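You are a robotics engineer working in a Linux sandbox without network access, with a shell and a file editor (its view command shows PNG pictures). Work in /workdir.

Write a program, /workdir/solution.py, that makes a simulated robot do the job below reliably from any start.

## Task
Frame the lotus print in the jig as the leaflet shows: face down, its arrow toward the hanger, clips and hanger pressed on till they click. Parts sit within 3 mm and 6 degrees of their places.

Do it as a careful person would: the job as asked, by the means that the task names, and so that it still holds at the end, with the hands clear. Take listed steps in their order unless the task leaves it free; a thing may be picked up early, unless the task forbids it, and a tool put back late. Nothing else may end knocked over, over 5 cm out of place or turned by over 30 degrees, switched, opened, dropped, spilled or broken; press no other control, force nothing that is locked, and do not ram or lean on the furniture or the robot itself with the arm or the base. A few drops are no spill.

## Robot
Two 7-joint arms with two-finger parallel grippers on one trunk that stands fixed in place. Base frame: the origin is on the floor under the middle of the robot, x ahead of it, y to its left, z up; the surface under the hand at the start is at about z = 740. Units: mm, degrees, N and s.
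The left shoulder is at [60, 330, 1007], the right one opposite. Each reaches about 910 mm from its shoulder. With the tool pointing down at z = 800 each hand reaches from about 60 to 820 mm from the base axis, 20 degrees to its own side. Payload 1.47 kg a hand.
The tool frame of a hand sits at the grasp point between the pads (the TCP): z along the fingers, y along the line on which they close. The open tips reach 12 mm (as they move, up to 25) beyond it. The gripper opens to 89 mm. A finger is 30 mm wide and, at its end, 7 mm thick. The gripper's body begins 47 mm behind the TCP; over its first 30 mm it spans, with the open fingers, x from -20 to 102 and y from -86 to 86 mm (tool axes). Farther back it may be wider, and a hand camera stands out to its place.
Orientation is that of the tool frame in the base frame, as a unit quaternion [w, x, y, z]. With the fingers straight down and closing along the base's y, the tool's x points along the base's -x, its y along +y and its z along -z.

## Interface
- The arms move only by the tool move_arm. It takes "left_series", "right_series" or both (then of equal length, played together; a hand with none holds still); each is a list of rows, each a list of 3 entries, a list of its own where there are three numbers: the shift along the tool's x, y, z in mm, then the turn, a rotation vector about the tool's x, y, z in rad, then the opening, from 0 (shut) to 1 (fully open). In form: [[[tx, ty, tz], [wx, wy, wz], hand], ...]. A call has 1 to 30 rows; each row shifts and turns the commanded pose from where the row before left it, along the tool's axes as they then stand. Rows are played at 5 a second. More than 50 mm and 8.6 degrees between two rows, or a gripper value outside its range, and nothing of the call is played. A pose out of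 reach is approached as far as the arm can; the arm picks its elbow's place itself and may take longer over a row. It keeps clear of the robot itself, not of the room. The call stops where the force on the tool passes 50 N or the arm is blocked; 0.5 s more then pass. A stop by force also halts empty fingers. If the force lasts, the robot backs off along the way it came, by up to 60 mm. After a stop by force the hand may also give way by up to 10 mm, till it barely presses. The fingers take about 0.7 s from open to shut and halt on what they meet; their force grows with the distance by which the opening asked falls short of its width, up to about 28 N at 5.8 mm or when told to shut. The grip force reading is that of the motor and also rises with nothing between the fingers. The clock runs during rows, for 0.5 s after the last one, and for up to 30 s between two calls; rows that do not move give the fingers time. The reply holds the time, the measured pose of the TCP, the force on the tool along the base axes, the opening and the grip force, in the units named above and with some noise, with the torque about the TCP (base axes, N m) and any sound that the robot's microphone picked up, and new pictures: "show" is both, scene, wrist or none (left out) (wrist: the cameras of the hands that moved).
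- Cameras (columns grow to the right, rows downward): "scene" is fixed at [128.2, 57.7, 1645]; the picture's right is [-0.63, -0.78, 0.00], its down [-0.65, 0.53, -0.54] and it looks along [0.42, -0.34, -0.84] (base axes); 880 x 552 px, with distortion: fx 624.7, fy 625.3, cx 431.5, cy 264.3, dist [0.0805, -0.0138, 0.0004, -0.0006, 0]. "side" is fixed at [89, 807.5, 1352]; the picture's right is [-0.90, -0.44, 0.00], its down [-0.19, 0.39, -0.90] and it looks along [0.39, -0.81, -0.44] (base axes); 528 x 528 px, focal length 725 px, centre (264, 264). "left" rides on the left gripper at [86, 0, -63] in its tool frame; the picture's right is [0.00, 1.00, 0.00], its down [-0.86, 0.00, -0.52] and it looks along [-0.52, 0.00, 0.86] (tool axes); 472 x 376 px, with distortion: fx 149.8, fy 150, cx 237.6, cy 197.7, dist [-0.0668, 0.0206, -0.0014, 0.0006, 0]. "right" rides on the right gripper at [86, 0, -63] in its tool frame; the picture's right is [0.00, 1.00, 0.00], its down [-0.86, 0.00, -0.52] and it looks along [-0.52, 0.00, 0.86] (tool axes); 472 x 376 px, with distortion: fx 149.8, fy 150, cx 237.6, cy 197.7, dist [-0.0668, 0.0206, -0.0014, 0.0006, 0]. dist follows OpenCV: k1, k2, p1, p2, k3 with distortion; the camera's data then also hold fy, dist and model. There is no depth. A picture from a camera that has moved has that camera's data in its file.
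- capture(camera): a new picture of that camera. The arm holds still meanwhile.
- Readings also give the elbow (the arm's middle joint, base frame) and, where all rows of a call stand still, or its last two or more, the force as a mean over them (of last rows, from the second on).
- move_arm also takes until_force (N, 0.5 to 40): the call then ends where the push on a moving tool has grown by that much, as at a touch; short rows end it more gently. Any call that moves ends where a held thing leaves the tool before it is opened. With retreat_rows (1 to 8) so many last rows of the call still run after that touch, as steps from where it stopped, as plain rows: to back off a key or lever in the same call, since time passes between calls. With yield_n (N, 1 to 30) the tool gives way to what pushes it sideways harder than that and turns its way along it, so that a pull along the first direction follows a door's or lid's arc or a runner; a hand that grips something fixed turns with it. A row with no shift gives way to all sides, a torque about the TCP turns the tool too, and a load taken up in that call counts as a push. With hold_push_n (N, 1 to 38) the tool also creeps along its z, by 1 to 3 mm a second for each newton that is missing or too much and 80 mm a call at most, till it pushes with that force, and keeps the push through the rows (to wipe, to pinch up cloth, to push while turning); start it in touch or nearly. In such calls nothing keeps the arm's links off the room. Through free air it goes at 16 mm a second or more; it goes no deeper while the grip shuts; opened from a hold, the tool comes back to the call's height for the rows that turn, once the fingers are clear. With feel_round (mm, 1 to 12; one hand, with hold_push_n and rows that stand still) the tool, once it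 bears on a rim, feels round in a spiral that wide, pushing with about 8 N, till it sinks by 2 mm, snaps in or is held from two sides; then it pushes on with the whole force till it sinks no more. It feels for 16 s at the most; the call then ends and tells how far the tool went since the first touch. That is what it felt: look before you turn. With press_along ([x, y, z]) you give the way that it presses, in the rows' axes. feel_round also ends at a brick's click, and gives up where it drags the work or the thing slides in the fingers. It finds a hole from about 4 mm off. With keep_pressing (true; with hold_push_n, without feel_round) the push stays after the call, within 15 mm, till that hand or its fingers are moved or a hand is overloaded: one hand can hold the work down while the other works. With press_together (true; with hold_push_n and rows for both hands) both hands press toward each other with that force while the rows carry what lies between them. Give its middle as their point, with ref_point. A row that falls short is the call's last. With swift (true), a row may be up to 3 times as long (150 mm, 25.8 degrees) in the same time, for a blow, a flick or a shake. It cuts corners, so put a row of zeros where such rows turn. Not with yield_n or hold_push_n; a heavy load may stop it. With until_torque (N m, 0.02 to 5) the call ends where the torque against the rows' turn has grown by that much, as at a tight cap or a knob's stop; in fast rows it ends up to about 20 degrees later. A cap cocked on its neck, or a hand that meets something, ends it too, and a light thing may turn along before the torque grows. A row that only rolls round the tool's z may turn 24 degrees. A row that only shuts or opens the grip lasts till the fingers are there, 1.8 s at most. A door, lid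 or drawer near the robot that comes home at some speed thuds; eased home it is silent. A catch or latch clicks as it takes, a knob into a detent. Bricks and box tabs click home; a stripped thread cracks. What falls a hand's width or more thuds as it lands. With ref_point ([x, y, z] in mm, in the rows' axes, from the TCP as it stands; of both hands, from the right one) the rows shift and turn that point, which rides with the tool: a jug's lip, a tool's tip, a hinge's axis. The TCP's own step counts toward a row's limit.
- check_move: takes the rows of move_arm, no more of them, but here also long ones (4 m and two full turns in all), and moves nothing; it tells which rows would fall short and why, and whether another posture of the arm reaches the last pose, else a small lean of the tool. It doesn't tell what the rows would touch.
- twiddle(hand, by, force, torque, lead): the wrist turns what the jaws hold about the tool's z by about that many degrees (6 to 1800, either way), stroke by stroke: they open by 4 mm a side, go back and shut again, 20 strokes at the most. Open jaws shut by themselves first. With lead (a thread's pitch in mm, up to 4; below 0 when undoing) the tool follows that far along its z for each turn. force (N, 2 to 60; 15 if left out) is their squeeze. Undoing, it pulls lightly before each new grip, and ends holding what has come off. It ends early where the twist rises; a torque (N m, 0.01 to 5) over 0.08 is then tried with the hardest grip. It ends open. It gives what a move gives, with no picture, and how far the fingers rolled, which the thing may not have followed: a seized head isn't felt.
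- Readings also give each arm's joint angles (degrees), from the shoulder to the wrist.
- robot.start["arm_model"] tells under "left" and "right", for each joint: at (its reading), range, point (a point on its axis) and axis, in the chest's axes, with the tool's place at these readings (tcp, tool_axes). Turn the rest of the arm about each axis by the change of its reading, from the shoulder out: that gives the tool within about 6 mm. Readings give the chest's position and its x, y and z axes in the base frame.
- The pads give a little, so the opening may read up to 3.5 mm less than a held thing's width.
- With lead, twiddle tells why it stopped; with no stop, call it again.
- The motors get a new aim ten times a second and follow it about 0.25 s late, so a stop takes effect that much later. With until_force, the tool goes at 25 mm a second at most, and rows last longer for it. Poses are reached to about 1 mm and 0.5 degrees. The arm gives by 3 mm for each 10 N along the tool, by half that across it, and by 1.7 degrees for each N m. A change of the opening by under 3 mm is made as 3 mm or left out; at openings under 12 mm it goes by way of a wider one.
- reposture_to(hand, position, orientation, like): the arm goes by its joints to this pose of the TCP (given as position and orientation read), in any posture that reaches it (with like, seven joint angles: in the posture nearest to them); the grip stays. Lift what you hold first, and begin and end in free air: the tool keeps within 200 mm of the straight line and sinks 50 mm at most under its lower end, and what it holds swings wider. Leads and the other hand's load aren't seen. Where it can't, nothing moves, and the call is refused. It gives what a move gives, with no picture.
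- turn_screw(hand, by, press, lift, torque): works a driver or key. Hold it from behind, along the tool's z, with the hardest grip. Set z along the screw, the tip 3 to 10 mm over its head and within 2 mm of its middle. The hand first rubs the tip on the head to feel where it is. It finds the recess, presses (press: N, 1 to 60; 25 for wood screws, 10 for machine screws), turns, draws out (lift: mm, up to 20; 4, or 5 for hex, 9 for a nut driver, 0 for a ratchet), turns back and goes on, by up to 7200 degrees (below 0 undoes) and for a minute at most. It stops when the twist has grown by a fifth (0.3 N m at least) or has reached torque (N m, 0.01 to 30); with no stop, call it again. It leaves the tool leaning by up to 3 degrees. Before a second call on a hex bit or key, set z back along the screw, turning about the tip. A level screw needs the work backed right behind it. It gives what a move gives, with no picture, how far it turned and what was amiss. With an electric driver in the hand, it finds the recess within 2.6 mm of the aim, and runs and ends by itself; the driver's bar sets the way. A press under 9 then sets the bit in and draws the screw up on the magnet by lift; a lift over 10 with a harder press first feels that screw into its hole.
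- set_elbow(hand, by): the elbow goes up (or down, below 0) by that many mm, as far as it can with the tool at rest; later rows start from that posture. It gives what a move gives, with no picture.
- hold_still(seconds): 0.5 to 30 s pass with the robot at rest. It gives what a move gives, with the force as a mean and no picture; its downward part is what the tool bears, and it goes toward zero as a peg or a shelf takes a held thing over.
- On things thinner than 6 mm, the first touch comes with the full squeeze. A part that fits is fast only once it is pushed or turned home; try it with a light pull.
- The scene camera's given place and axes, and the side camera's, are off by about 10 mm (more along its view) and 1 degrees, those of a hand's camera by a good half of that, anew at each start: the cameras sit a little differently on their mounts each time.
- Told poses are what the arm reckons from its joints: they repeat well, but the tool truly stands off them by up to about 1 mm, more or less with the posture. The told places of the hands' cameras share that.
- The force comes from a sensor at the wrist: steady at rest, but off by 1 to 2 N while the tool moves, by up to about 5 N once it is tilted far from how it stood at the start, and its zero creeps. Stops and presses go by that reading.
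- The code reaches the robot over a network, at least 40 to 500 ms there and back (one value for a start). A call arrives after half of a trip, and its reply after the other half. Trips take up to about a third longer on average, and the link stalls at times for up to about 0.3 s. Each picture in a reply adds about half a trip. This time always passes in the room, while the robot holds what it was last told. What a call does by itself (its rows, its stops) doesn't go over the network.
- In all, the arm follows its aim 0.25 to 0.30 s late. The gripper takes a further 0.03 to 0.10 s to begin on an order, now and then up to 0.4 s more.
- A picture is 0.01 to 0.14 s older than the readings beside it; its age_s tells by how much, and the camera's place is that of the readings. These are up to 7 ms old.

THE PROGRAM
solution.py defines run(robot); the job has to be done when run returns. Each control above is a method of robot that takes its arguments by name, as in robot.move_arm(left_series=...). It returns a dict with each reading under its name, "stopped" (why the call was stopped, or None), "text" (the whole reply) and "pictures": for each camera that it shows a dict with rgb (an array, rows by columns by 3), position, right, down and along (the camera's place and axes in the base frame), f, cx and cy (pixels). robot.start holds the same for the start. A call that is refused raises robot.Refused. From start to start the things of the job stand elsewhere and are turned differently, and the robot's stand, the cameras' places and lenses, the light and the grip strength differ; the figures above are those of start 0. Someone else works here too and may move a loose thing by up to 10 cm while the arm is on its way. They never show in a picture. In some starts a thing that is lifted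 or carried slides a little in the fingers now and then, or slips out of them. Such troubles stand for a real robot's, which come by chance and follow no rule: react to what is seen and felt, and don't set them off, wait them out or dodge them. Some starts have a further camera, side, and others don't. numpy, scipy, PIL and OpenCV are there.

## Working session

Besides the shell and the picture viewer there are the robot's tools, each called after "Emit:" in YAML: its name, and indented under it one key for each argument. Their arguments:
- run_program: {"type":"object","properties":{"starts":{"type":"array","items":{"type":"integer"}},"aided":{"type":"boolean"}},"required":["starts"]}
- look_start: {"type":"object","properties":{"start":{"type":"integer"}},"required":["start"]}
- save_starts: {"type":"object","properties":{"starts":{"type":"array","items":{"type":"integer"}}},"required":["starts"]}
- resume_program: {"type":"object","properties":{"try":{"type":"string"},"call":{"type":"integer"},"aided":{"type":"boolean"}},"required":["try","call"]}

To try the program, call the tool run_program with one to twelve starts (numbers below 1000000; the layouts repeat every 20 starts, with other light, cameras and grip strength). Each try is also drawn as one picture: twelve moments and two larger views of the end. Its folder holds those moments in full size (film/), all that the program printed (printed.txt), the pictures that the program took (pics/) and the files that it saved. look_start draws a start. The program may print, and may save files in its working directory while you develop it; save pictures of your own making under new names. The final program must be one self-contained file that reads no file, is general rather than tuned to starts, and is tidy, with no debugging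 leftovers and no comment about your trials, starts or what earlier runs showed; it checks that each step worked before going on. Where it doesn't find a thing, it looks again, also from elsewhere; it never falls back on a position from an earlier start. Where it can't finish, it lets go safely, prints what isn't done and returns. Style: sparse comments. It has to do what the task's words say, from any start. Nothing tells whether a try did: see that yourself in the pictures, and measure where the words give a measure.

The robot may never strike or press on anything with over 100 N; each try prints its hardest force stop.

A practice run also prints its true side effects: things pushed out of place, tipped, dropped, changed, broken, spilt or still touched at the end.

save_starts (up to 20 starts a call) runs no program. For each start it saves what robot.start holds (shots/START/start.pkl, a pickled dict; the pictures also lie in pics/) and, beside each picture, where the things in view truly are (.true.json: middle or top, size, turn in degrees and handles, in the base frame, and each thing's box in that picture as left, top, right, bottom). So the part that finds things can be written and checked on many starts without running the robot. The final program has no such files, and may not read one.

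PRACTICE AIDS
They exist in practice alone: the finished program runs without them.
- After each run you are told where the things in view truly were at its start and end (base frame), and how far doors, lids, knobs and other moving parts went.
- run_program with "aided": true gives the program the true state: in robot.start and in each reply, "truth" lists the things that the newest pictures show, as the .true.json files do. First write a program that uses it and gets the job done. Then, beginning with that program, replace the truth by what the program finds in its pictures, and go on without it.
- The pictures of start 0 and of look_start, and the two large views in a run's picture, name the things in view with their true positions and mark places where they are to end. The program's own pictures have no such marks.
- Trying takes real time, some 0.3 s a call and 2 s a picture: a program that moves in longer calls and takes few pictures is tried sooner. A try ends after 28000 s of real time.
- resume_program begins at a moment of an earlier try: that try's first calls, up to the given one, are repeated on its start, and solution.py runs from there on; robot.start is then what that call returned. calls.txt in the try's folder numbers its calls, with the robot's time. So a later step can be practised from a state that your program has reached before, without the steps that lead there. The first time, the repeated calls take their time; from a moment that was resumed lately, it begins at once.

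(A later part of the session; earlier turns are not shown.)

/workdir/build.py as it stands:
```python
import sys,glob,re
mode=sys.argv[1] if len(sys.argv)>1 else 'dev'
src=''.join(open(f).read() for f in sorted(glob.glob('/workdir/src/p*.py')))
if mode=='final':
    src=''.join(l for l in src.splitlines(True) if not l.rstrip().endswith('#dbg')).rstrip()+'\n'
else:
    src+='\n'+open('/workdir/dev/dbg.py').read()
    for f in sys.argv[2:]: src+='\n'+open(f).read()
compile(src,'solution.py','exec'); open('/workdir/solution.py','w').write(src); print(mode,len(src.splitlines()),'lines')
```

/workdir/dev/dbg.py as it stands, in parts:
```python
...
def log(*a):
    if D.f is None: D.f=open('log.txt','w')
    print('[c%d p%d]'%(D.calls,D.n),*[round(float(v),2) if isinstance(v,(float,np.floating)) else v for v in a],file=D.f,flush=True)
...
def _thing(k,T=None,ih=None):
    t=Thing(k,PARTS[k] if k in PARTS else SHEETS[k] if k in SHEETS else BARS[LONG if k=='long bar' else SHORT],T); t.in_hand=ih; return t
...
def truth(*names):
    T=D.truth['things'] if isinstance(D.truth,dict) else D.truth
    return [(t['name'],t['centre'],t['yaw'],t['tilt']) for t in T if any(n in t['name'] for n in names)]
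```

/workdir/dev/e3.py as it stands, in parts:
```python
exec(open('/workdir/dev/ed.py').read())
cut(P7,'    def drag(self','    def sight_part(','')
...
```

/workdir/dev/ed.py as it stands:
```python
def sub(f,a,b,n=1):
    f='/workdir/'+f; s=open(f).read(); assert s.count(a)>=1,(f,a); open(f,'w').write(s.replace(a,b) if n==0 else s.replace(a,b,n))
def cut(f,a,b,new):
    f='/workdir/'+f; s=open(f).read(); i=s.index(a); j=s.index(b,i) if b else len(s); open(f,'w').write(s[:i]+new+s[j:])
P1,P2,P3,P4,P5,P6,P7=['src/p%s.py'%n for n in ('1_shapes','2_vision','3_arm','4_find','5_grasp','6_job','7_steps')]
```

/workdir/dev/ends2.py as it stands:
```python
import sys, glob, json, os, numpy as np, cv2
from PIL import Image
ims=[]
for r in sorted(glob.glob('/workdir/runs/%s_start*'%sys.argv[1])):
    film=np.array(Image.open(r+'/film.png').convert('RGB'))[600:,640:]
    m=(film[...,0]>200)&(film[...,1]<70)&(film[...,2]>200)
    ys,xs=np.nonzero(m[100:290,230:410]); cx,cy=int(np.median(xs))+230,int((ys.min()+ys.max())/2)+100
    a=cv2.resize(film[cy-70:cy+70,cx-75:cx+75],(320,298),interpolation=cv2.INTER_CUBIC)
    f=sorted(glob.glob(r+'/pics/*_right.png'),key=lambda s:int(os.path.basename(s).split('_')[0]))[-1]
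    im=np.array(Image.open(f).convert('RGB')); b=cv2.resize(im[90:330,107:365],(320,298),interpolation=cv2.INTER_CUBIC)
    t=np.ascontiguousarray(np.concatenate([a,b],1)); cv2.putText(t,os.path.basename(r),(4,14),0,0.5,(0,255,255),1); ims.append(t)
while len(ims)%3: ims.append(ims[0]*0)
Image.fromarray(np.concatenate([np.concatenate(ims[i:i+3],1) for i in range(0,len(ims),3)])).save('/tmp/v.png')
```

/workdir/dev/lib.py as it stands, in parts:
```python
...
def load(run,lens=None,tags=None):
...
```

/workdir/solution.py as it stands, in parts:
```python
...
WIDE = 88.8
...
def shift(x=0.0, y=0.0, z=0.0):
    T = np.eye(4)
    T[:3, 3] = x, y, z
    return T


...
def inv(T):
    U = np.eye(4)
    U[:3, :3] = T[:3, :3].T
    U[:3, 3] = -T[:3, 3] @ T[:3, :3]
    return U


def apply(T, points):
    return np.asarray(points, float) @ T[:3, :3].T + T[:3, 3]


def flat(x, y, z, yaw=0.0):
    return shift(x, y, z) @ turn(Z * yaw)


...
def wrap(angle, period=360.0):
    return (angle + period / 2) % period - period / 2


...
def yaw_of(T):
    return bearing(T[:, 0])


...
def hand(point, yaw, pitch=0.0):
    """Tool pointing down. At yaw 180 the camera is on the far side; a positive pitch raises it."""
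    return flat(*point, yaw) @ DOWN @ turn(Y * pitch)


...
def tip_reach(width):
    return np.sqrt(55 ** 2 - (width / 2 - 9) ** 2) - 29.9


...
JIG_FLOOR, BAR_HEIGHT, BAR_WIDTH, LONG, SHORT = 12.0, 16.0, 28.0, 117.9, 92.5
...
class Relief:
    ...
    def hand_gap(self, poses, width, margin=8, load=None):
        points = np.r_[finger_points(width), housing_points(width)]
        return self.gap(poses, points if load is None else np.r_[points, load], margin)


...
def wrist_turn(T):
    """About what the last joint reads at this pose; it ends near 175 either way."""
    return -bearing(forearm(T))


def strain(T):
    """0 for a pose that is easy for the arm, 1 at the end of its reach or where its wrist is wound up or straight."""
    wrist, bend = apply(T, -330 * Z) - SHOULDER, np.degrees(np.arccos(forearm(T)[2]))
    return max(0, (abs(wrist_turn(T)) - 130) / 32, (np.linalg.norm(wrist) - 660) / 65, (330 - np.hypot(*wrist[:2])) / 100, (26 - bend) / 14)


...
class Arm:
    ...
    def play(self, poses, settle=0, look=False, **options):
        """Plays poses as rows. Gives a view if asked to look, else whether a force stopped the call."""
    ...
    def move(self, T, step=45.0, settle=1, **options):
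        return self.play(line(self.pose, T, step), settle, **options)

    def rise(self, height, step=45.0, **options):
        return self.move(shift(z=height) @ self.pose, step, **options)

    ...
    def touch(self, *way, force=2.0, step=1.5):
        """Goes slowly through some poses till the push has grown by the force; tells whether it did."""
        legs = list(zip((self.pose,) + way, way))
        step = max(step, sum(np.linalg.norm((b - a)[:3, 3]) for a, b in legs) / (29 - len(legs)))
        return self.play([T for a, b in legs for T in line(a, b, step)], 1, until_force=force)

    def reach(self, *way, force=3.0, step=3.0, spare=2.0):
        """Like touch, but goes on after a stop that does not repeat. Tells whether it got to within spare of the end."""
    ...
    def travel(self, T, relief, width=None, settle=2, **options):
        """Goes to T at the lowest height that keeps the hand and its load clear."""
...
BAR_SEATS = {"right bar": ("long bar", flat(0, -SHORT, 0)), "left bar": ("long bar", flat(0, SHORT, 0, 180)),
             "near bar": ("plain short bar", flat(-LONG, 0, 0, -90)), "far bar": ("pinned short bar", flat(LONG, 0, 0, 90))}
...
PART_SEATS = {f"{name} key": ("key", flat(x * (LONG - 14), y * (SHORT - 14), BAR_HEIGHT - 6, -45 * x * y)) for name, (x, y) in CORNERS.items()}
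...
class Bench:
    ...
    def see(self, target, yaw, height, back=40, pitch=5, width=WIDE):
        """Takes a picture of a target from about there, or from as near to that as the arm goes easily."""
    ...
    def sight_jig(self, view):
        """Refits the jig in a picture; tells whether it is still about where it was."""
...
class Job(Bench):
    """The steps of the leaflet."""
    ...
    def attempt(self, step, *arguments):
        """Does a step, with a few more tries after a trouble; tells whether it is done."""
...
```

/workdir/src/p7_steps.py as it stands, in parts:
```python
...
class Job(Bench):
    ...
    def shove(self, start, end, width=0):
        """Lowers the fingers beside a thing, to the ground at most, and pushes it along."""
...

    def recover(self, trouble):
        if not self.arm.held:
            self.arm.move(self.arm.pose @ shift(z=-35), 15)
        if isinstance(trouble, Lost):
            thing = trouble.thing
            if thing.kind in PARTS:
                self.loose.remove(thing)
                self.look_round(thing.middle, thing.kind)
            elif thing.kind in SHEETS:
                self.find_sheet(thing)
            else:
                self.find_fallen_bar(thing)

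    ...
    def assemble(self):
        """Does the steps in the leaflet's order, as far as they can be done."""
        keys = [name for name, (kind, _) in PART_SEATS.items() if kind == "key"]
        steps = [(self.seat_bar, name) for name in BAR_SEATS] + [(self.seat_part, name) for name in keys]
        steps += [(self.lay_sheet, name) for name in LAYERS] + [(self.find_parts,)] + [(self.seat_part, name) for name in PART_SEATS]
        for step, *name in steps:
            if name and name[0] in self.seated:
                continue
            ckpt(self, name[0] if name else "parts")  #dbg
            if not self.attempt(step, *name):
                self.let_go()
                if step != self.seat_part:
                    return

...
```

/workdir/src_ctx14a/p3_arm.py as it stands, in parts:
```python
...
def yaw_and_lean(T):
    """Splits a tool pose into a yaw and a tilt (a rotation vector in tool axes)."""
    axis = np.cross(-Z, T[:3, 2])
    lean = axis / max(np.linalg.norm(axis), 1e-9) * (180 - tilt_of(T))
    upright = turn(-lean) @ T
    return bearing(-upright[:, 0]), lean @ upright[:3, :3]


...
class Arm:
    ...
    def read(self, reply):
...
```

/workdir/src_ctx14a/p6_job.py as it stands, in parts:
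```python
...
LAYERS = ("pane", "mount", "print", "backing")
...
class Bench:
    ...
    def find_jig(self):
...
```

```bash
cd /workdir && sed -n 62,143p src/p7_steps.py; cat dev/dbg.py | head -70; sed -n 1,32p src/p3_arm.py
```

```text
        return bar

    def hover(self, place):
        """Goes to the pose place(), which hangs on where the jig is, and gives a picture that shows the jig there."""
        for _ in range(3):
            view = self.arm.travel(place(), self.relief(), look=True)
            if self.sight_jig(view):
                return view
            self.find_jig()
        raise Trouble("the jig cannot be made out")

    def sight_held(self, view, *sigmas, **options):
        """Refits the held thing; a sigma is how far it may have slid and turned in tool axes, and later ones must fit clearly better."""
        held = self.arm.held
        pads = shift(z=tip_reach(held.grip) - 5)

        def in_hand(x):
            return nudge(pads, x) @ inv(pads) @ held.in_hand

        def model(x, view):
            return [(held.body, view.seen(view.tool @ in_hand(x)))]

        fits = [(*fit([view], model, sigma, self.scene(held), start=[0, 0, 0, 0, pitch, 0], **options), rank)
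                for rank, sigma in enumerate(sigmas) for pitch in ((0, 8, -8) if rank else (0,))]
        x, share, _, _ = max(fits, key=lambda item: item[1][0] - 0.06 * item[3])
        log('in hand', held.kind, x, np.array([f[1][0] for f in fits]))  #dbg
        if share[0] > 0.35:
            held.in_hand = in_hand(x)
        return share[0] > 0.35

    def lower_bar(self, seat):
        """Lowers the held bar wide of its neighbours, draws it in over the blocks and lays it down."""
        arm, bar = self.arm, self.arm.held

        def at(along, inward, z):
            return self.jig @ seat @ shift(along, inward, z) @ inv(bar.in_hand)

        for places in ((0, 0.2), (0, 1), (1, 0.8), (-1, 0.8)), ((0, 2), (2, 1.2), (-2, 1.2), (4.5, 1), (-4.5, 1), (0, -1), (0, 0.2)):
            self.sight_held(self.hover(lambda: at(0, -1.5, 24)), [3, 0.7, 0.3, 0.1, 0.1, 0.7], [4, 0.7, 4, 0.3, 8, 0.4],
                            radii=(6, 4, 3, 2, 1.5, 1.2), tinted=False)
            for along, inward in places:
                arm.move(at(along, -1.5, 19), 10)
                arm.touch(at(along, -1.5, 10.5), at(along, inward, 10.5), at(along, inward, -3), force=2.5, step=2)
                log('bar down', (inv(self.jig @ seat) @ arm.pose @ bar.in_hand)[:3, 3], arm.force, arm.reply['right_moment'])  #dbg
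                if at(0, 0, 3)[2, 3] <= arm.pose[2, 3] < at(0, 0, 7)[2, 3]:
                    arm.touch(at(along, inward, -3), force=4, step=1)
                    log('bar pressed', (inv(self.jig @ seat) @ arm.pose @ bar.in_hand)[:3, 3], arm.force, arm.reply['right_moment'])  #dbg
                if arm.pose[2, 3] < at(0, 0, 3)[2, 3]:
                    return arm.release(7)
        arm.release(7)
        raise Lost(bar, "does not go down into the jig")

    def lying_at(self, kind, seat):
        """A loose thing that seems to have come down in its seat, or None. That is believed once for each thing taken."""
        for thing in self.loose if self.arm.has_taken and not self.arm.held else ():
            off = inv(self.jig @ seat) @ thing.T
            miss = corner_miss(thing.body, off) if "bar" in kind else abs(off[:3, 3])
            if thing.kind == kind and (miss < ((6, 6, 9) if kind == "key" else (3.5, 2.5, 3.5))).all():
                self.arm.has_taken = False
                return thing
        return None

    def seat_bar(self, name):
        kind, seat = BAR_SEATS[name]
        for again in range(3):
            bar = None if again else self.lying_at(kind, seat)
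            if bar is None:
                bar = self.arm.held or self.pick_bar(kind, seat)
                self.lower_bar(seat)
            view = self.see(apply(bar.T, (0, 30, 0)), yaw_of(self.jig @ seat) + 90, 170, 0, 0)
            self.sight_jig(view)
            fits = [fit_pose([view], [bar.body], T, [1, 2, 0.3, 0.2, 0.2, 1], self.scene(bar), tinted=False) for T in (self.jig @ seat, bar.T)]
            bar.T, share, _ = fits[int(fits[1][1] > fits[0][1] + 0.05)]
            miss = corner_miss(bar.body, inv(self.jig @ seat) @ bar.T)[1]
            log('bar seated', name, (inv(self.jig @ seat) @ bar.T)[:3, 3], rotvec_of(inv(self.jig @ seat) @ bar.T), share, miss, fits[0][1], fits[1][1])  #dbg
            if share < 0.55:
                raise Lost(bar)
            if miss < 2.5:
                self.loose.remove(bar)
                self.seated[name] = bar, inv(self.jig) @ bar.T
                return
        raise Trouble(f"the {name} does not sit right")
import pickle, time, traceback, os
np.set_printoptions(suppress=True, linewidth=200, precision=2)
RESUME=None
class D: tag=''; n=0; calls=0; f=None; t0=time.time(); robot=None; truth={}
def log(*a):
    if D.f is None: D.f=open('log.txt','w')
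    print('[c%d p%d]'%(D.calls,D.n),*[round(float(v),2) if isinstance(v,(float,np.floating)) else v for v in a],file=D.f,flush=True)
def P(T): return '(%.1f %.1f %.1f y%.1f t%.1f)'%(*T[:3,3],yaw_of(T),tilt_of(T))
class Spy:
    def __init__(s,robot):
        s._r=robot; s.start=robot.start; s.Refused=robot.Refused; D.cf=open('moves.txt','w')
    def __getattr__(s,name):
        f=getattr(s._r,name)
        def g(**kw):
            t=time.time(); D.calls+=1; r=f(**kw)
            if 'right_position' in r:
                o={k:v for k,v in kw.items() if not k.endswith('series')}
                extra={k:v for k,v in r.items() if not k.startswith(('left','right','chest')) and k not in('text','pictures','truth','stopped','time_s')}
                print(D.calls,name,len(kw.get('right_series',[])),o,'t',r['time_s'],r['right_position'],'w',r['right_grip_width'],r['right_finger_force'],'F',r['right_ft_force'],'M',r['right_moment'],'J',np.round(r['right_joint angles']).astype(int),'E',np.round(r['right_elbow']).astype(int),'STOP '+str(r['stopped']) if r['stopped'] else '',extra or '','%.1fs'%(time.time()-t),file=D.cf,flush=True)
            if D.calls==3 or 'click' in r.get('text','') or kw.get('feel_round'): print('   TEXT',[l for l in r['text'].splitlines() if not l.startswith(('left','right','chest','truth'))][:6] if D.calls>3 else '',file=D.cf,flush=True)
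            if r.get('truth'): D.truth=r['truth']
            return r
        return g
_vi=View.__init__
def _view_init(self,picture,reading,width,lens):
    _vi(self,picture,reading,width,lens); self.n=D.n
    os.makedirs('views',exist_ok=True); pickle.dump((dict(picture),width,D.tag,D.truth,reading,_state()),open('views/%03d.pkl'%D.n,'wb')); D.n+=1
View.__init__=_view_init

D.job=None
def _state():
    j=D.job
    if j is None: return None
    f=lambda t:(t.kind,t.T.copy(),None if t.in_hand is None else t.in_hand.copy())
    import inspect
    return dict(front=j.front,back=j.back,jig=j.jig,rack=j.rack,board=j.board,lens=dict(j.arm.lens),standing=dict(j.standing),room=dict(j.room),loose=[f(t) for t in j.loose],seated={k:(t.kind,s) for k,(t,s) in j.seated.items()},held=f(j.arm.held) if j.arm.held else None,stack=[q.function for q in inspect.stack(0)[2:9]][::-1])
_ji=Bench.__init__
def _job_init(self,robot):
    cv2.setNumThreads(1); _ji(self,Spy(robot)); D.job=self
Bench.__init__=_job_init

_play=Arm.play
def _play2(self,poses,settle=0,look=False,**o):
    poses=list(poses); r=_play(self,poses,settle,look,**o)
    if poses and not self.reply['stopped']: print('   ERR',D.calls,settle,(self.pose-poses[-1])[:3,3].round(2),rotvec_of(inv(poses[-1])@self.pose).round(2),file=D.cf)
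    return r
Arm.play=_play2
def ckpt(job,name):
    st=_state(); st['calls']=D.calls+getattr(D,'base',0); st['asked']=job.arm.asked
    os.makedirs('ckpt',exist_ok=True); pickle.dump(st,open('ckpt/%s.pkl'%name.replace(' ','_'),'wb')); log('CKPT',name,st['calls'])
def _thing(k,T=None,ih=None):
    t=Thing(k,PARTS[k] if k in PARTS else SHEETS[k] if k in SHEETS else BARS[LONG if k=='long bar' else SHORT],T); t.in_hand=ih; return t
def restore(job,path):
    st=pickle.load(open(path,'rb')); job.jig,job.rack,job.board,job.standing=st['jig'],st['rack'],st['board'],st['standing']
    job.room={k:min(v,88) for k,v in st['room'].items()}; job.arm.lens.update(st['lens']); job.loose=[_thing(*a) for a in st['loose']]; job.seated={k:(_thing(kind,job.jig@s),s) for k,(kind,s) in st['seated'].items()}
    job.front=st.get('front',job.rack[0,3]-199); job.back=st.get('back') or job.rack[0,3]+190; job.arm.asked=st['asked']; D.base=st['calls']
def truth(*names):
    T=D.truth['things'] if isinstance(D.truth,dict) else D.truth
    return [(t['name'],t['centre'],t['yaw'],t['tilt']) for t in T if any(n in t['name'] for n in names)]
def wire_points(prisms, spacing):
    body = Body(prisms)
    a, b = body.corners[body.edges.T]
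    return np.concatenate([np.linspace(p, q, int(np.linalg.norm(q - p) / spacing) + 2) for p, q in zip(a, b)])


WIRES = {kind: wire_points(body.prisms, 3) for kind, body in PARTS.items()}


@functools.lru_cache(64)
def finger_points(width):
    y, z = width / 2, tip_reach(width)
    blade = [(x, y + out, z - up) for out, up in ((0, 0), (3.5, 0), (7, 0), (0, 8), (7, 8), (0, 20), (7, 20)) for x in np.linspace(-15.5, 15.5, 9)]
    rib = [(x, y + 14, z - up) for up in (12, 24) for x in (-7.5, 0, 7.5)]
    return np.concatenate(both_sides([np.array(blade + rib)]))


HOUSING = wire_points([box(-21, 21, -46, 46, -78, -47), box(-28, 28, -44, 44, -95, -70), prism(disc(0, 0, 40, 8), -150, -85),
                       box(68, 104, -18, 18, -85, -46), box(38, 76, -8, 8, -135, -78), box(-55, -28, -17, 17, -120, -77),
                       prism(disc(0, 0, 62, 8), -380, -150)], 11)


@functools.lru_cache(64)
def housing_points(width):
    y, z = width / 2, tip_reach(width)
    links = [(y + 14, z - 32), (y + 18, z - 40), (y + 26, z - 47), (y + 34, z - 54), (y + 42, z - 62), (y + 42, z - 75)]
    return np.r_[HOUSING, [(x, side * y, z) for y, z in links for side in (1, -1) for x in (-18, -6, 6, 18)]]


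class Relief:
    """Height map of a scene, for checking how far things stay above it."""
    CORNER, SIZE = np.array([100.0, -1100.0]), (900, 1600)
```

```bash
cd /workdir && cp solution.py final_031.py
cat > dev/play.py <<'EOF'

def _report(job, tag):
    view = job.see(job.jig[:3, 3], 180, 230, -20, 0, WIDE); job.sight_jig(view)
    out = {}
    jig = truth('jig')[0]; J = flat(jig[1][0], jig[1][1], 0, wrap(jig[2] + 90, 180))
    for name, c, yaw, tilt in truth('key'):
        p = apply(inv(J), c); out['key%+d%+d' % tuple(np.sign(p[:2]))] = round(wrap(yaw - yaw_of(J) + 45 * np.sign(p[0]) * np.sign(p[1]), 180))
    bars = []
    for name, c, yaw, tilt in truth('bar'):
        p = apply(inv(J), c)[:2]; k = int(abs(p[1]) > abs(p[0])); p[k] -= np.sign(p[k]) * ((SHORT if k else LONG) - 17)
        bars.append((('far', 'left', 'near', 'right')[k + 2 * (apply(inv(J), c)[k] < 0)], *p.round(1)))
    log('STATE', tag, [out.get(k) for k in ('key-1-1', 'key-1+1', 'key+1-1', 'key+1+1')], ' '.join('%s %.1f %.1f' % b for b in sorted(bars)))

def _push(job, name, x, y0, y1, force):
    arm, seat, relief = job.arm, BAR_SEATS[name][1], job.relief()
    for yaw in sorted((0, 180), key=lambda yaw: abs(wrist_turn(job.jig @ seat @ hand((0, 0, 30), yaw)))):
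        start, end = (job.jig @ seat @ hand((x, y, BAR_HEIGHT - 7 + tip_reach(0)), yaw) for y in (y0, y1))
        if strain(start) < 0.9 and relief.hand_gap(start, 0, 2) > 0.5:
            arm.travel(shift(z=20) @ start, relief, 0)
            arm.reach(start, force=1.5, step=3)
            arm.touch(end, force=force, step=0.8)
            log('pushed', name, x, (inv(job.jig @ seat) @ arm.pose)[1, 3], y1, arm.force)
            arm.move(start, settle=0); arm.rise(30, 15, settle=0)
            return

def _assemble(self):
    keys = [name for name, (kind, _) in PART_SEATS.items() if kind == "key"]
    for step, name in [(self.seat_bar, n) for n in BAR_SEATS] + [(self.seat_part, n) for n in keys]:
        if not self.attempt(step, name): return
    _report(self, 'keys')
    rng = np.random.default_rng(int(self.jig[0, 3] * 100))
    inside = BAR_WIDTH + 7
    for rnd in range(2):
        for name, x in ('near bar', 40), ('right bar', 0), ('far bar', -40), ('right bar', rng.uniform(-60, 60)):
            _push(self, name, x, inside + 5, inside - 4, 2.0); _report(self, 'out ' + name)
        for name in BAR_SEATS:
            _push(self, name, 0, -12, -7 + 0.8 * rnd, 4); _report(self, 'in%d ' % rnd + name)
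    for _ in range(8):
        name = list(BAR_SEATS)[rng.integers(4)]; x = rng.uniform(-30, 30)
        if rng.random() < 0.5: _push(self, name, x, inside + 5, inside - 4, 3.0); _report(self, 'rout ' + name)
        else: _push(self, name, x, -12, -3, 3.0); _report(self, 'rin ' + name)
Job.assemble = _assemble
EOF
python3 build.py dev dev/play.py
```

```text
dev 2552 lines
```

Emit:
run_program:
  starts: [141,142,143,147]
  aided: true

```text
start 141: the program ran to its end; ended at 657 s after 334 calls; force stops 0; side effects: none; picture: runs/032_start141/film.png
truly, at the start (base frame, mm): green framing jig middle [508.0, -290.0, 750.0], turned -90.0 degrees; long frame bar middle [506.0, 93.0, 756.0], turned -3.0 degrees; pinned short frame bar middle [502.0, 27.0, 756.0], turned -3.0 degrees; long frame bar middle [498.0, -39.0, 756.0], turned -3.0 degrees; plain short frame bar middle [495.0, -105.0, 754.0], turned -3.0 degrees; clear pane middle [568.0, -597.0, 812.0], turned 90.0 degrees; cream window mount middle [568.0, -477.0, 811.0], turned 90.0 degrees; lotus print middle [568.0, -657.0, 811.0], turned 90.0 degrees; brown backing board middle [568.0, -535.0, 811.0], turned 174.0 degrees; red dovetail key middle [434.0, -566.0, 754.0], turned 43.0 degrees; red dovetail key middle [527.0, -619.0, 754.0], turned -1.0 degrees; red dovetail key middle [373.0, -559.0, 754.0], turned 0.0 degrees; red dovetail key middle [334.0, -534.0, 746.0], turned -109.0 degrees; black frame clip middle [395.0, -431.0, 747.0], turned -90.0 degrees; black frame clip middle [438.0, -475.0, 755.0], turned 126.0 degrees; black frame clip middle [342.0, -647.0, 747.0], turned -172.0 degrees
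truly, at the end (base frame, mm): green framing jig middle [508.0, -290.0, 750.0], turned -90.0 degrees; long frame bar middle [507.0, -217.0, 762.0], turned -180.0 degrees; pinned short frame bar middle [609.0, -291.0, 762.0], turned 90.0 degrees; long frame bar middle [507.0, -367.0, 762.0], turned 0.0 degrees; plain short frame bar middle [406.0, -291.0, 760.0], turned -90.0 degrees; clear pane middle [656.0, -593.0, 811.0], turned -90.0 degrees; cream window mount middle [568.0, -477.0, 811.0], turned 90.0 degrees; lotus print middle [657.0, -657.0, 811.0], turned 90.0 degrees; brown backing board middle [568.0, -535.0, 811.0], turned 168.0 degrees; red dovetail key middle [611.0, -370.0, 762.0], turned -135.0 degrees; red dovetail key middle [612.0, -213.0, 762.0], turned 136.0 degrees; red dovetail key middle [403.0, -213.0, 762.0], turned 44.0 degrees; red dovetail key middle [403.0, -370.0, 762.0], turned -45.0 degrees; black frame clip middle [395.0, -431.0, 747.0], turned -90.0 degrees; black frame clip middle [438.0, -475.0, 755.0], turned 126.0 degrees; black frame clip middle [342.0, -647.0, 747.0], turned -172.0 degrees
Not done: the pane is not in place; the mount is not in place; the print is not in place; the backing is not in place; the near right clip is not in place; the near left clip is not in place; the far right clip is not in place; the far left clip is not in place; the hanger is not in place

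start 142: the program ran to its end; ended at 608 s after 279 calls; force stops 0; side effects: none; picture: runs/032_start142/film.png
truly, at the start (base frame, mm): green framing jig middle [608.0, -290.0, 750.0], turned -90.0 degrees; long frame bar middle [664.0, 97.0, 756.0], turned -9.0 degrees; pinned short frame bar middle [639.0, 31.0, 756.0], turned 172.0 degrees; long frame bar middle [643.0, -34.0, 756.0], turned -9.0 degrees; plain short frame bar middle [633.0, -99.0, 754.0], turned -9.0 degrees; clear pane middle [668.0, -596.0, 812.0], turned 90.0 degrees; cream window mount middle [668.0, -476.0, 811.0], turned 90.0 degrees; lotus print middle [668.0, -656.0, 811.0], turned 90.0 degrees; brown backing board middle [668.0, -535.0, 811.0], turned 176.0 degrees; red dovetail key middle [538.0, -612.0, 754.0], turned -108.0 degrees; red dovetail key middle [489.0, -607.0, 754.0], turned -28.0 degrees; red dovetail key middle [451.0, -516.0, 754.0], turned -161.0 degrees; red dovetail key middle [512.0, -472.0, 754.0], turned -91.0 degrees; black frame clip middle [552.0, -445.0, 755.0], turned 67.0 degrees; black frame clip middle [529.0, -512.0, 755.0], turned -90.0 degrees; black frame clip middle [441.0, -649.0, 747.0], turned -172.0 degrees
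truly, at the end (base frame, mm): green framing jig middle [608.0, -290.0, 750.0], turned -90.0 degrees; long frame bar middle [608.0, -213.0, 762.0], turned 180.0 degrees; pinned short frame bar middle [710.0, -288.0, 762.0], turned 90.0 degrees; long frame bar middle [608.0, -364.0, 762.0], turned 0.0 degrees; plain short frame bar middle [506.0, -289.0, 760.0], turned -90.0 degrees; clear pane middle [668.0, -596.0, 812.0], turned 90.0 degrees; cream window mount middle [668.0, -476.0, 811.0], turned 90.0 degrees; lotus print middle [668.0, -656.0, 811.0], turned 90.0 degrees; brown backing board middle [668.0, -535.0, 811.0], turned -160.0 degrees; red dovetail key middle [503.0, -210.0, 762.0], turned -138.0 degrees; red dovetail key middle [503.0, -367.0, 762.0], turned 139.0 degrees; red dovetail key middle [712.0, -367.0, 762.0], turned -139.0 degrees; red dovetail key middle [712.0, -210.0, 762.0], turned -42.0 degrees; black frame clip middle [552.0, -445.0, 755.0], turned 67.0 degrees; black frame clip middle [529.0, -512.0, 755.0], turned -90.0 degrees; black frame clip middle [441.0, -649.0, 747.0], turned -172.0 degrees
Not done: the pane is not in place; the mount is not in place; the print is not in place; the backing is not in place; the near right clip is not in place; the near left clip is not in place; the far right clip is not in place; the far left clip is not in place; the hanger is not in place

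start 143: the program ran to its end; ended at 990 s after 470 calls; force stops 0; side effects: none; picture: runs/032_start143/film.png
truly, at the start (base frame, mm): green framing jig middle [558.0, -190.0, 750.0], turned -90.0 degrees; long frame bar middle [560.0, 196.0, 756.0], turned 10.0 degrees; pinned short frame bar middle [571.0, 131.0, 756.0], turned 10.0 degrees; long frame bar middle [582.0, 66.0, 756.0], turned 10.0 degrees; plain short frame bar middle [562.0, -5.0, 754.0], turned -171.0 degrees; clear pane middle [589.0, -498.0, 812.0], turned 88.0 degrees; cream window mount middle [594.0, -378.0, 811.0], turned 88.0 degrees; lotus print middle [587.0, -558.0, 811.0], turned 88.0 degrees; brown backing board middle [592.0, -437.0, 811.0], turned 175.0 degrees; red dovetail key middle [418.0, -315.0, 746.0], turned 169.0 degrees; red dovetail key middle [398.0, -520.0, 754.0], turned -87.0 degrees; red dovetail key middle [458.0, -457.0, 754.0], turned -21.0 degrees; red dovetail key middle [573.0, -408.0, 754.0], turned 107.0 degrees; black frame clip middle [446.0, -376.0, 755.0], turned 75.0 degrees; black frame clip middle [507.0, -341.0, 755.0], turned -67.0 degrees; black frame clip middle [463.0, -419.0, 755.0], turned 105.0 degrees
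truly, at the end (base frame, mm): green framing jig middle [558.0, -190.0, 750.0], turned -90.0 degrees; long frame bar middle [557.0, -114.0, 762.0], turned 180.0 degrees; pinned short frame bar middle [657.0, -190.0, 762.0], turned 90.0 degrees; long frame bar middle [557.0, -266.0, 762.0], turned 0.0 degrees; plain short frame bar middle [457.0, -190.0, 760.0], turned -90.0 degrees; clear pane middle [589.0, -498.0, 812.0], turned 88.0 degrees; cream window mount middle [683.0, -377.0, 811.0], turned -92.0 degrees; lotus print middle [587.0, -558.0, 811.0], turned 88.0 degrees; brown backing board middle [679.0, -440.0, 811.0], turned 179.0 degrees; red dovetail key middle [661.0, -269.0, 762.0], turned 46.0 degrees; red dovetail key middle [453.0, -269.0, 762.0], turned -45.0 degrees; red dovetail key middle [453.0, -112.0, 762.0], turned -135.0 degrees; red dovetail key middle [661.0, -112.0, 762.0], turned 135.0 degrees; black frame clip middle [446.0, -376.0, 755.0], turned 75.0 degrees; black frame clip middle [507.0, -341.0, 755.0], turned -67.0 degrees; black frame clip middle [378.0, -417.0, 755.0], turned 102.0 degrees
far bar the pinned short bar does not go down into the jig
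near right key the key slipped out of the fingers
far right key the key was missed by the fingers
far right key the key slipped out of the fingers
Not done: the pane is not in place; the mount is not in place; the print is not in place; the backing is not in place; the near right clip is not in place; the near left clip is not in place; the far right clip is not in place; the far left clip is not in place; the hanger is not in place

start 147: the program ran to its end; ended at 930 s after 400 calls; force stops 0; side effects: none; picture: runs/032_start147/film.png
truly, at the start (base frame, mm): green framing jig middle [508.0, -190.0, 750.0], turned -90.0 degrees; long frame bar middle [485.0, 188.0, 756.0], turned 8.0 degrees; pinned short frame bar middle [494.0, 123.0, 756.0], turned 8.0 degrees; long frame bar middle [503.0, 57.0, 756.0], turned 8.0 degrees; plain short frame bar middle [534.0, -1.0, 754.0], turned 2.0 degrees; clear pane middle [568.0, -497.0, 812.0], turned 90.0 degrees; cream window mount middle [568.0, -377.0, 811.0], turned 90.0 degrees; lotus print middle [568.0, -557.0, 811.0], turned 90.0 degrees; brown backing board middle [568.0, -435.0, 811.0], turned 178.0 degrees; red dovetail key middle [420.0, -418.0, 754.0], turned 126.0 degrees; red dovetail key middle [334.0, -362.0, 749.0], turned 148.0 degrees; red dovetail key middle [560.0, -405.0, 754.0], turned -79.0 degrees; red dovetail key middle [514.0, -405.0, 754.0], turned -135.0 degrees; black frame clip middle [429.0, -365.0, 755.0], turned -90.0 degrees; black frame clip middle [460.0, -317.0, 746.0], turned -36.0 degrees; black frame clip middle [502.0, -338.0, 755.0], turned -35.0 degrees
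truly, at the end (base frame, mm): green framing jig middle [564.0, -176.0, 750.0], turned -90.0 degrees; long frame bar middle [566.0, -101.0, 762.0], turned 179.0 degrees; pinned short frame bar middle [666.0, -178.0, 762.0], turned 89.0 degrees; long frame bar middle [564.0, -253.0, 762.0], turned 0.0 degrees; plain short frame bar middle [465.0, -176.0, 760.0], turned -91.0 degrees; clear pane middle [568.0, -496.0, 812.0], turned 90.0 degrees; cream window mount middle [636.0, -373.0, 811.0], turned -90.0 degrees; lotus print middle [568.0, -557.0, 811.0], turned 90.0 degrees; brown backing board middle [635.0, -435.0, 811.0], turned 180.0 degrees; red dovetail key middle [460.0, -255.0, 762.0], turned -47.0 degrees; red dovetail key middle [463.0, -97.0, 762.0], turned -135.0 degrees; red dovetail key middle [668.0, -257.0, 762.0], turned -136.0 degrees; red dovetail key middle [670.0, -100.0, 762.0], turned -46.0 degrees; black frame clip middle [429.0, -365.0, 755.0], turned -90.0 degrees; black frame clip middle [460.0, -317.0, 746.0], turned -36.0 degrees; black frame clip middle [502.0, -338.0, 755.0], turned -35.0 degrees
Not done: the pane is not in place; the mount is not in place; the print is not in place; the backing is not in place; the near right clip is not in place; the near left clip is not in place; the far right clip is not in place; the far left clip is not in place; the hanger is not in place
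```

```bash
cd /workdir && cp final_031.py solution.py; for s in 141 142 143 147; do echo == $s; grep "STATE" runs/032_start$s/log.txt | sed 's/\[c[0-9]* p[0-9]*\] STATE //; s/\.0//g; s/ bar//' | cut -c1-110; done; grep -h pushed runs/032_start14[12]/log.txt | head -8 | cut -c1-100
```

```text
== 141
keys [0, 0, -1, 0] far 0.1 -1 left 0 -0.5 near -0.1 -1 right 0 -1.5
out near [2, -2, -1, 0] far 0.1 -1 left 0 -0.5 near -1.1 -1 right 0 -1.5
out right [2, -2, -1, 0] far 0.1 -1 left 0 -0.5 near -1.1 -1 right 0 -1.5
out far [2, -2, -3, 2] far 1.1 -1 left 0 -0.5 near -1.1 -1 right 0 -1.5
out right [2, -2, -3, 2] far 1.1 -1 left 0 -0.5 near -1.1 -1 right 0 -1.5
in0 right [2, -2, -3, 2] far 1.1 -1 left 0 -0.5 near -1.1 -1 right 0 -1.5
in0 left [2, -2, -3, 2] far 1.1 -1 left 0 -0.5 near -1.1 -1 right 0 -1.5
in0 near [2, -2, -3, 2] far 1.1 -1 left 0 -0.5 near -0.1 -1 right 0 -1.5
in0 far [2, -2, -3, 2] far 1.1 -1 left 0 -0.5 near -0.1 -1 right 0 -1.5
out near [2, -2, -3, 2] far 1.1 -1 left 0 -0.5 near -1.1 -1 right 0 -1.5
out right [2, -2, -3, 2] far 1.1 -1 left 0 -0.5 near -1.1 -1 right 0 -1.5
out far [2, -2, -3, 2] far 1.1 -1 left 0 -0.5 near -1.1 -1 right 0 -1.5
out right [2, -2, -3, 2] far 1.1 -1 left 0 -0.5 near -1.1 -1 right 0 -1.5
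in1 right [2, -2, -3, 2] far 1.1 -1 left 0 -0.5 near -1.1 -1 right 0 -1.5
in1 left [2, -2, -3, 2] far 1.1 -1 left 0 -0.5 near -1.1 -1 right 0 -1.5
in1 near [1, -1, -3, 2] far 1.1 -1 left 0 -0.5 near -0.1 -1 right 0 -1.5
in1 far [1, -1, -1, 0] far 0.1 -1 left 0 -0.5 near -0.1 -1 right 0 -1.5
rin near [1, -1, -1, 0] far 0.1 -1 left 0 -0.5 near -0.1 -1 right 0 -1.5
rout far [1, -1, -1, 0] far 0.1 -1 left 0 -0.5 near -0.1 -1 right 0 -1.5
rin far [0, 0, 0, -1] far -1.9 0 left -1 -0.5 near -1.1 -1 right -1 -1.5
rin far [0, 0, 1, -1] far -1.9 0 left -1 -0.5 near -1.1 -1 right -1 -1.5
rout right [0, 0, 3, -1] far -1.9 -1 left -1 -0.5 near -1.1 -1 right -1 -1.5
rout right [0, 0, 4, -1] far -1.9 -1 left -1 -0.5 near -1.1 -1 right -1 -1.5
rin near [-1, 1, 0, 0] far -1.9 -1 left -1 -0.5 near -0.1 -1 right -1 -1.5
rin left [0, -1, 0, 1] far 0.1 -1 left -1 -2.5 near -1.1 -1 right -1 -1.5
== 142
keys [0, 0, 1, 0] far 0.1 0 left 0 -0.5 near -0.1 0 right 0 -0.5
out near [4, -3, 1, 0] far 0.1 0 left 0 -0.5 near -1.1 0 right 0 -0.5
out right [2, -3, 1, 0] far 0.1 0 left 0 -0.5 near -1.1 0 right 0 -0.5
out far [2, -3, -2, 4] far 1.1 0 left 0 -0.5 near -1.1 0 right 0 -0.5
out right [2, -3, -2, 4] far 1.1 0 left 0 -0.5 near -1.1 -1 right 0 -0.5
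in0 right [0, 0, 0, 2] far 1.1 1 left 0 -0.5 near -0.1 1 right 0 1.5
in0 left [0, 0, 0, 2] far 1.1 1 left 0 -0.5 near -0.1 1 right 0 1.5
in0 near [0, 0, 0, 1] far 1.1 1 left 0 -0.5 near -0.1 1 right 0 1.5
in0 far [0, 0, 0, 1] far 1.1 1 left 0 -0.5 near -0.1 1 right 0 1.5
out near [4, -4, -3, 3] far 1.1 1 left 0 0.5 near -1.1 0 right 0 0.5
out right [0, -4, 3, 3] far 1.1 1 left 0 0.5 near -1.1 0 right 0 -0.5
out far [0, -4, 2, 4] far 1.1 0 left 0 0.5 near -1.1 0 right 0 -0.5
out right [0, -4, 2, 4] far 1.1 0 left 0 0.5 near -1.1 0 right 0 -0.5
in1 right [3, -4, -3, 4] far 1.1 0 left 0 0.5 near -1.1 0 right 0 0.5
in1 left [3, -4, -3, 4] far 1.1 0 left 0 0.5 near -1.1 0 right 0 0.5
in1 near [0, 1, -3, 3] far 1.1 0 left 0 0.5 near 0.9 0 right 1 0.5
in1 far [0, 1, -1, 1] far 0.1 1 left 0 0.5 near 0.9 0 right 1 0.5
rin right [0, 1, 0, 1] far 1.1 2 left 0 0.5 near -0.1 2 right 1 2.5
rout right [-2, 1, 3, 1] far 1.1 1 left 0 0.5 near -0.1 1 right 1 -0.5
rin left [1, 0, 1, 1] far 1.1 -1 left 0 -1.5 near -0.1 -1 right 1 -0.5
rout far [1, 0, 0, 5] far 1.1 -1 left 0 -1.5 near -0.1 -1 right 1 -0.5
rout right [2, 0, 0, 5] far 1.1 -1 left 0 -1.5 near -0.1 -1 right 1 -0.5
rin right [0, 0, 0, 0] far 1.1 1 left 0 -0.5 near -0.1 0 right 1 1.5
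rin right [0, 0, 0, 0] far 1.1 2 left 0 0.5 near -0.1 2 right 0 2.5
rout near [4, -3, -4, 3] far 1.1 2 left 0 1.5 near -1.1 1 right 0 1.5
== 143
keys [0, -1, 0, 0] far 1.1 0 left 1 -0.5 near 0.9 0 right 0 -1.5
out near [2, -2, 0, 1] far 1.1 0 left 1 0.5 near -1.1 0 right 0 -1.5
out right [2, -2, 3, 1] far 1.1 0 left 1 0.5 near -1.1 0 right 0 -1.5
out far [2, -2, 2, 1] far 1.1 0 left 1 0.5 near -1.1 0 right 0 -1.5
out right [1, -2, 2, 1] far 1.1 0 left 1 0.5 near -1.1 0 right 0 -1.5
in0 right [3, -2, 0, 1] far 1.1 0 left 1 0.5 near -1.1 0 right 0 -0.5
in0 left [3, -3, 0, 3] far 1.1 0 left 1 -0.5 near -1.1 0 right 0 -0.5
in0 near [3, -3, 0, 3] far 1.1 0 left 1 -0.5 near -1.1 0 right 0 -0.5
in0 far [3, -3, 0, 3] far 1.1 0 left 1 -0.5 near -1.1 0 right 0 -0.5
out near [3, -3, 0, 3] far 1.1 0 left 1 -0.5 near -1.1 0 right 0 -0.5
out right [2, -3, 0, 3] far 1.1 0 left 1 -0.5 near -1.1 0 right 0 -0.5
out far [2, -3, 0, 4] far 1.1 0 left 1 -0.5 near -1.1 0 right 0 -0.5
out right [2, -3, 0, 4] far 1.1 0 left 1 -0.5 near -1.1 0 right 0 -1.5
in1 right [3, -3, -4, 4] far 1.1 0 left 1 -0.5 near -1.1 0 right 0 0.5
in1 left [3, -3, -4, 3] far 1.1 0 left 0 -0.5 near -1.1 0 right 0 0.5
in1 near [2, -2, -4, 3] far 1.1 0 left 0 -0.5 near -0.1 0 right 0 0.5
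in1 far [2, -2, -2, 1] far 0.1 0 left 0 -0.5 near -0.1 0 right 0 0.5
rin near [-1, 1, 0, 0] far 1.1 0 left 2 0.5 near 1.9 0 right 2 -0.5
rin near [0, 0, 0, 0] far 1.1 0 left 2 0.5 near 1.9 0 right 2 -0.5
rout right [-4, 2, 4, -2] far 1.1 0 left 2 0.5 near 1.9 0 right 1 -1.5
rout far [-4, 2, 4, -2] far 1.1 0 left 2 0.5 near 1.9 0 right 1 -1.5
rin right [0, 1, 2, -2] far 1.1 0 left 2 0.5 near 0.9 1 right 1 0.5
rout left [0, 1, 2, -3] far 1.1 0 left 2 1.5 near 0.9 1 right 1 0.5
rin left [1, 0, 2, -1] far 1.1 0 left 1 -1.5 near 0.9 0 right 1 0.5
rin far [0, 0, 1, 0] far -1.9 0 left -1 0.5 near -0.1 0 right -1 -0.5
== 147
keys [0, -1, 0, -1] far 1.1 0 left 1 0.5 near 0.9 1 right 1 -0.5
out near [1, -3, 0, -1] far 1.1 0 left 1 0.5 near -1.1 1 right 0 -0.5
out right [0, -3, 2, -1] far 1.1 0 left 1 0.5 near -1.1 1 right 0 -1.5
out far [0, -3, 2, 0] far 2.1 0 left 1 0.5 near -1.1 1 right 0 -1.5
out right [0, -3, 2, 0] far 2.1 0 left 1 0.5 near -1.1 1 right 0 -1.5
in0 right [1, -3, 1, 0] far 2.1 0 left 1 0.5 near -1.1 1 right 0 -0.5
in0 left [1, -3, 1, 0] far 2.1 0 left 1 0.5 near -1.1 1 right 0 -0.5
in0 near [1, -3, 1, 0] far 2.1 0 left 1 0.5 near -0.1 1 right 0 -0.5
in0 far [1, -3, 1, 0] far 2.1 0 left 1 0.5 near -0.1 1 right 0 -0.5
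out near [2, -3, 1, 0] far 2.1 0 left 1 0.5 near -1.1 1 right 0 -0.5
out right [0, -3, 2, 0] far 2.1 0 left 1 0.5 near -1.1 1 right 0 -1.5
out far [0, -3, 2, 0] far 2.1 0 left 1 0.5 near -1.1 1 right 0 -1.5
out right [0, -3, 2, 0] far 2.1 0 left 1 0.5 near -1.1 1 right 0 -1.5
in1 right [0, -3, -1, 0] far 1.1 0 left 1 0.5 near -0.1 1 right 0 1.5
in1 left [0, -3, -1, 1] far 1.1 0 left 1 0.5 near -0.1 1 right 0 1.5
in1 near [0, -1, -1, 2] far 1.1 0 left 1 0.5 near 0.9 1 right 0 0.5
in1 far [0, -1, -3, 0] far 1.1 0 left 1 0.5 near 0.9 1 right 0 0.5
rin far [-1, 0, 0, -1] far -1.9 0 left 0 0.5 near -0.1 1 right -2 -0.5
rin left [0, 0, -1, 0] far 0.1 -2 left 0 -2.5 near -1.1 -1 right -1 -0.5
rout right [0, 0, 0, 0] far 0.1 -2 left 0 -2.5 near -1.1 -1 right -1 -1.5
rout right [0, 0, 0, 0] far 0.1 -2 left 0 -2.5 near -1.1 -1 right -1 -1.5
rout right [0, 0, 0, 0] far 0.1 -2 left 0 -2.5 near -1.1 -1 right -1 -1.5
rout near [0, 0, 0, 0] far 0.1 -2 left 0 -2.5 near -1.1 -1 right -1 -1.5
rin left [0, 0, 0, 0] far 0.1 -2 left 0 -2.5 near -1.1 -1 right -1 -1.5
rin near [-2, 0, -1, -1] far 1.1 -2 left 2 -0.5 near 1.9 0 right 0 -1.5
[c189 p53] pushed near bar 40 32.74 31.0 [1.  1.  0.4]
[c195 p54] pushed right bar 0 33.68 31.0 [-0.1  1.7  0.5]
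[c201 p55] pushed far bar -40 33.15 31.0 [-0.7  0.9  0.6]
[c207 p56] pushed right bar -38.51 33.59 31.0 [-0.6  1.3  0.8]
[c213 p57] pushed right bar 0 -7.51 -7.0 [-0.3  0.9  0.3]
[c220 p58] pushed left bar 0 -6.33 -7.0 [-0.3  0.7  0.1]
[c226 p59] pushed near bar 0 -7.11 -7.0 [-0.6  1.   0.3]
[c232 p60] pushed far bar 0 -8.2 -7.0 [-0.3  0.6  0.1]
```

```bash
cd /workdir && cat > /tmp/e4.py <<'EOF'
exec(open('/workdir/dev/ed.py').read())
sub(P7, """    def recover(self, trouble):
""", """    def close_frame(self):
        \"\"\"Pushes each bar back from the jig's blocks, where laying the sheets has driven it; that centres the sheets too.\"\"\"
        self.find_jig()
        relief = self.relief()
        for _, seat in BAR_SEATS.values():
            yaws = sorted((0, 180), key=lambda yaw: abs(wrist_turn(self.jig @ seat @ hand((0, 0, 0), yaw))))
            for along, yaw in itertools.product((0, 31, -31), yaws):
                start, end = (self.jig @ seat @ hand((along, inward - 7, BAR_HEIGHT - 7 + tip_reach(0)), yaw) for inward in (-5, 0.6))
                if strain(start) < 0.9 and relief.hand_gap(start, 0, 2) > 1:
                    self.shove(start, end)
                    break

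    def recover(self, trouble):
""")
sub(P7, """        steps += [(self.lay_sheet, name) for name in LAYERS] + [(self.find_parts,)] + [(self.seat_part, name) for name in PART_SEATS]
""", """        steps += [(self.lay_sheet, name) for name in LAYERS] + [(self.find_parts,)]
        steps += [(self.seat_part, name) for name in PART_SEATS] + [(self.close_frame,)]
""")
EOF
python3 /tmp/e4.py; python3 build.py dev; cat > /tmp/t1.py <<'EOF'
exec(open('/workdir/dev/lib.py').read())
import types
for r in sorted(glob.glob('/workdir/runs/0[23][09]_start*'))[-24:]:
    f=sorted(glob.glob(r+'/views/*.pkl'))[-1]
    p,w,tag,tr,*more=pickle.load(open(f,'rb')); st=more[1]
    job=Job.__new__(Job); job.arm=types.SimpleNamespace(held=None)
    job.jig,job.rack,job.board,job.standing,job.back,job.front=st['jig'],st['rack'],st['board'],st['standing'],st['back'],st['front']
    job.loose=[]; job.seated={k:(_thing(kind,job.jig@s),s) for k,(kind,s) in st['seated'].items()}
    out=[]
    job.find_jig=lambda:0
    job.shove=lambda a,b: out.append('%s y%d s%.1f'%(np.round((inv(job.jig)@a)[:2,3]),yaw_and_lean(a)[0]%360,strain(a)))
    job.close_frame(); print(os.path.basename(r),job.jig[:2,3].round(),out)
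EOF
python3 /tmp/t1.py 2>&1 | cut -c1-190 | awk 'NR%2==1'; python3 /tmp/t1.py 2>&1 | awk -F"s[01]\\\\." '{print NF-1}' | sort | uniq -c
```

```text
dev 2522 lines
Traceback (most recent call last):
  File "<string>", line 3, in <module>
      6 0
```

```bash
cd /workdir && cat dev/lib.py | head -12; python3 /tmp/t1.py 2>&1 | tail -3
```

```text
import glob,pickle,sys,time,json,os
for _f in sorted(glob.glob('/workdir/src/p*.py')): exec(compile(open(_f).read(),_f,'exec'))
from mont import montage,crop
np.set_printoptions(suppress=True,linewidth=170,precision=2)
def overlay(v,items,box=None,s=4,col=(0,255,255),cam=False,gamma=1,creases=False,others=()):
    items=items if cam else [(b,v.seen(T)) for b,T in items]
    oth=[(b,v.seen(T)) for b,T in others]
    pts=[v.outline(b,T,items[:i]+items[i+1:]+oth,1.2,creases)[1] for i,(b,T) in enumerate(items)]
    pts=np.concatenate(pts) if pts else np.zeros((0,2))
    x0,y0,x1,y1=box if box is not None else (0,0,472,376)
    x0=min(max(x0,0),460);y0=min(max(y0,0),366); x1=max(x1,x0+5); y1=max(y1,y0+5)
    im=cv2.resize((255*(v.image.clip(0,255)/255.)**gamma).astype(np.uint8)[y0:y1,x0:x1],None,fx=s,fy=s,interpolation=cv2.INTER_CUBIC)
    ~~~~^^^^^^^^^^^^^^^^^^^^^^^^^^^^^^^^^^^^
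  File "<string>", line 3, in <module>
ModuleNotFoundError: No module named 'mont'
```

```bash
cd /workdir && sed -i 's/,1.2,creases)\[1\]/,1.2)[1]/' dev/lib.py; cat >> /tmp/t1h.py <<'EOF'
EOF
sed -i '1a def _thing(k,T=None): return Thing(k,PARTS[k] if k in PARTS else SHEETS[k] if k in SHEETS else BARS[LONG if k=="long bar" else SHORT],T)' /tmp/t1.py; PYTHONPATH=dev python3 /tmp/t1.py > /tmp/t1.txt 2>&1; awk 'NR%3==1' /tmp/t1.txt | cut -c1-190; awk -F" y" '{print NF-1}' /tmp/t1.txt | sort | uniq -c
```

```text
Traceback (most recent call last):
```

```bash
cd /workdir && cat /tmp/t1.txt | tail -4; head -3 /tmp/t1.py; ls /tmp/*.py | head -40
```

```text
  File "<string>", line 2, in <module>
  File "/workdir/src/p1_shapes.py", line 6, in <module>
    import cv2
ModuleNotFoundError: No module named 'cv2'
exec(open('/workdir/dev/lib.py').read())
def _thing(k,T=None): return Thing(k,PARTS[k] if k in PARTS else SHEETS[k] if k in SHEETS else BARS[LONG if k=="long bar" else SHORT],T)
import types
/tmp/a.py
/tmp/e.py
/tmp/e1.py
/tmp/e2.py
/tmp/e3.py
/tmp/e4.py
/tmp/neg.py
/tmp/t1.py
/tmp/t1h.py
```

```bash
cd /workdir && sed -i '1i import sys; sys.path.insert(0,"/workdir/dev")' /tmp/t1.py; python3 /tmp/t1.py > /tmp/t1.txt 2>&1; awk 'NR%3==1' /tmp/t1.txt | cut -c1-190; awk -F" y" '{print NF-1}' /tmp/t1.txt | sort | uniq -c
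```

```text
029_start100 [ 558. -239.] ['[   0. -104.] y180 s0.0', '[  0. 105.] y180 s0.0', '[-130.    0.] y270 s0.0', '[130.  31.] y270 s0.0']
029_start104 [ 509. -188.] ['[   0. -105.] y180 s0.0', '[  0. 105.] y180 s0.0', '[-130.   -0.] y270 s0.0', '[130.  31.] y270 s0.0']
029_start107 [ 508. -191.] ['[   0. -105.] y180 s0.0', '[ -0. 105.] y180 s0.0', '[-130.   -0.] y270 s0.0', '[130.  31.] y270 s0.0']
029_start110 [ 507. -190.] ['[   0. -104.] y180 s0.0', '[  0. 105.] y180 s0.0', '[-130.   -0.] y270 s0.0', '[130.  31.] y270 s0.0']
030_start112 [ 508. -240.] ['[   0. -105.] y179 s0.0', '[ -0. 105.] y179 s0.0', '[-130.    0.] y269 s0.0', '[130.  31.] y269 s0.0']
030_start115 [ 508. -191.] ['[   0. -105.] y180 s0.0', '[ -0. 104.] y180 s0.0', '[-130.    0.] y270 s0.0', '[130.  31.] y270 s0.0']
030_start119 [ 509. -240.] ['[  -0. -105.] y180 s0.0', '[  0. 104.] y180 s0.0', '[-130.    0.] y270 s0.0', '[130.  31.] y270 s0.0']
030_start125 [ 559. -240.] ['[   0. -105.] y179 s0.0', '[  0. 105.] y179 s0.0', '[-130.   -0.] y269 s0.0', '[130.  31.] y269 s0.0']
     24 4
```

```bash
cd /workdir && python3 build.py final && python3 dev/lint.py && rm -rf src_ctx14b && cp -r src src_ctx14b && cp solution.py final_033.py
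```

```text
final 2410 lines
unused local is_bar 825 light
undefined set()
long lines 0 158
default never overridden edge_push width
```

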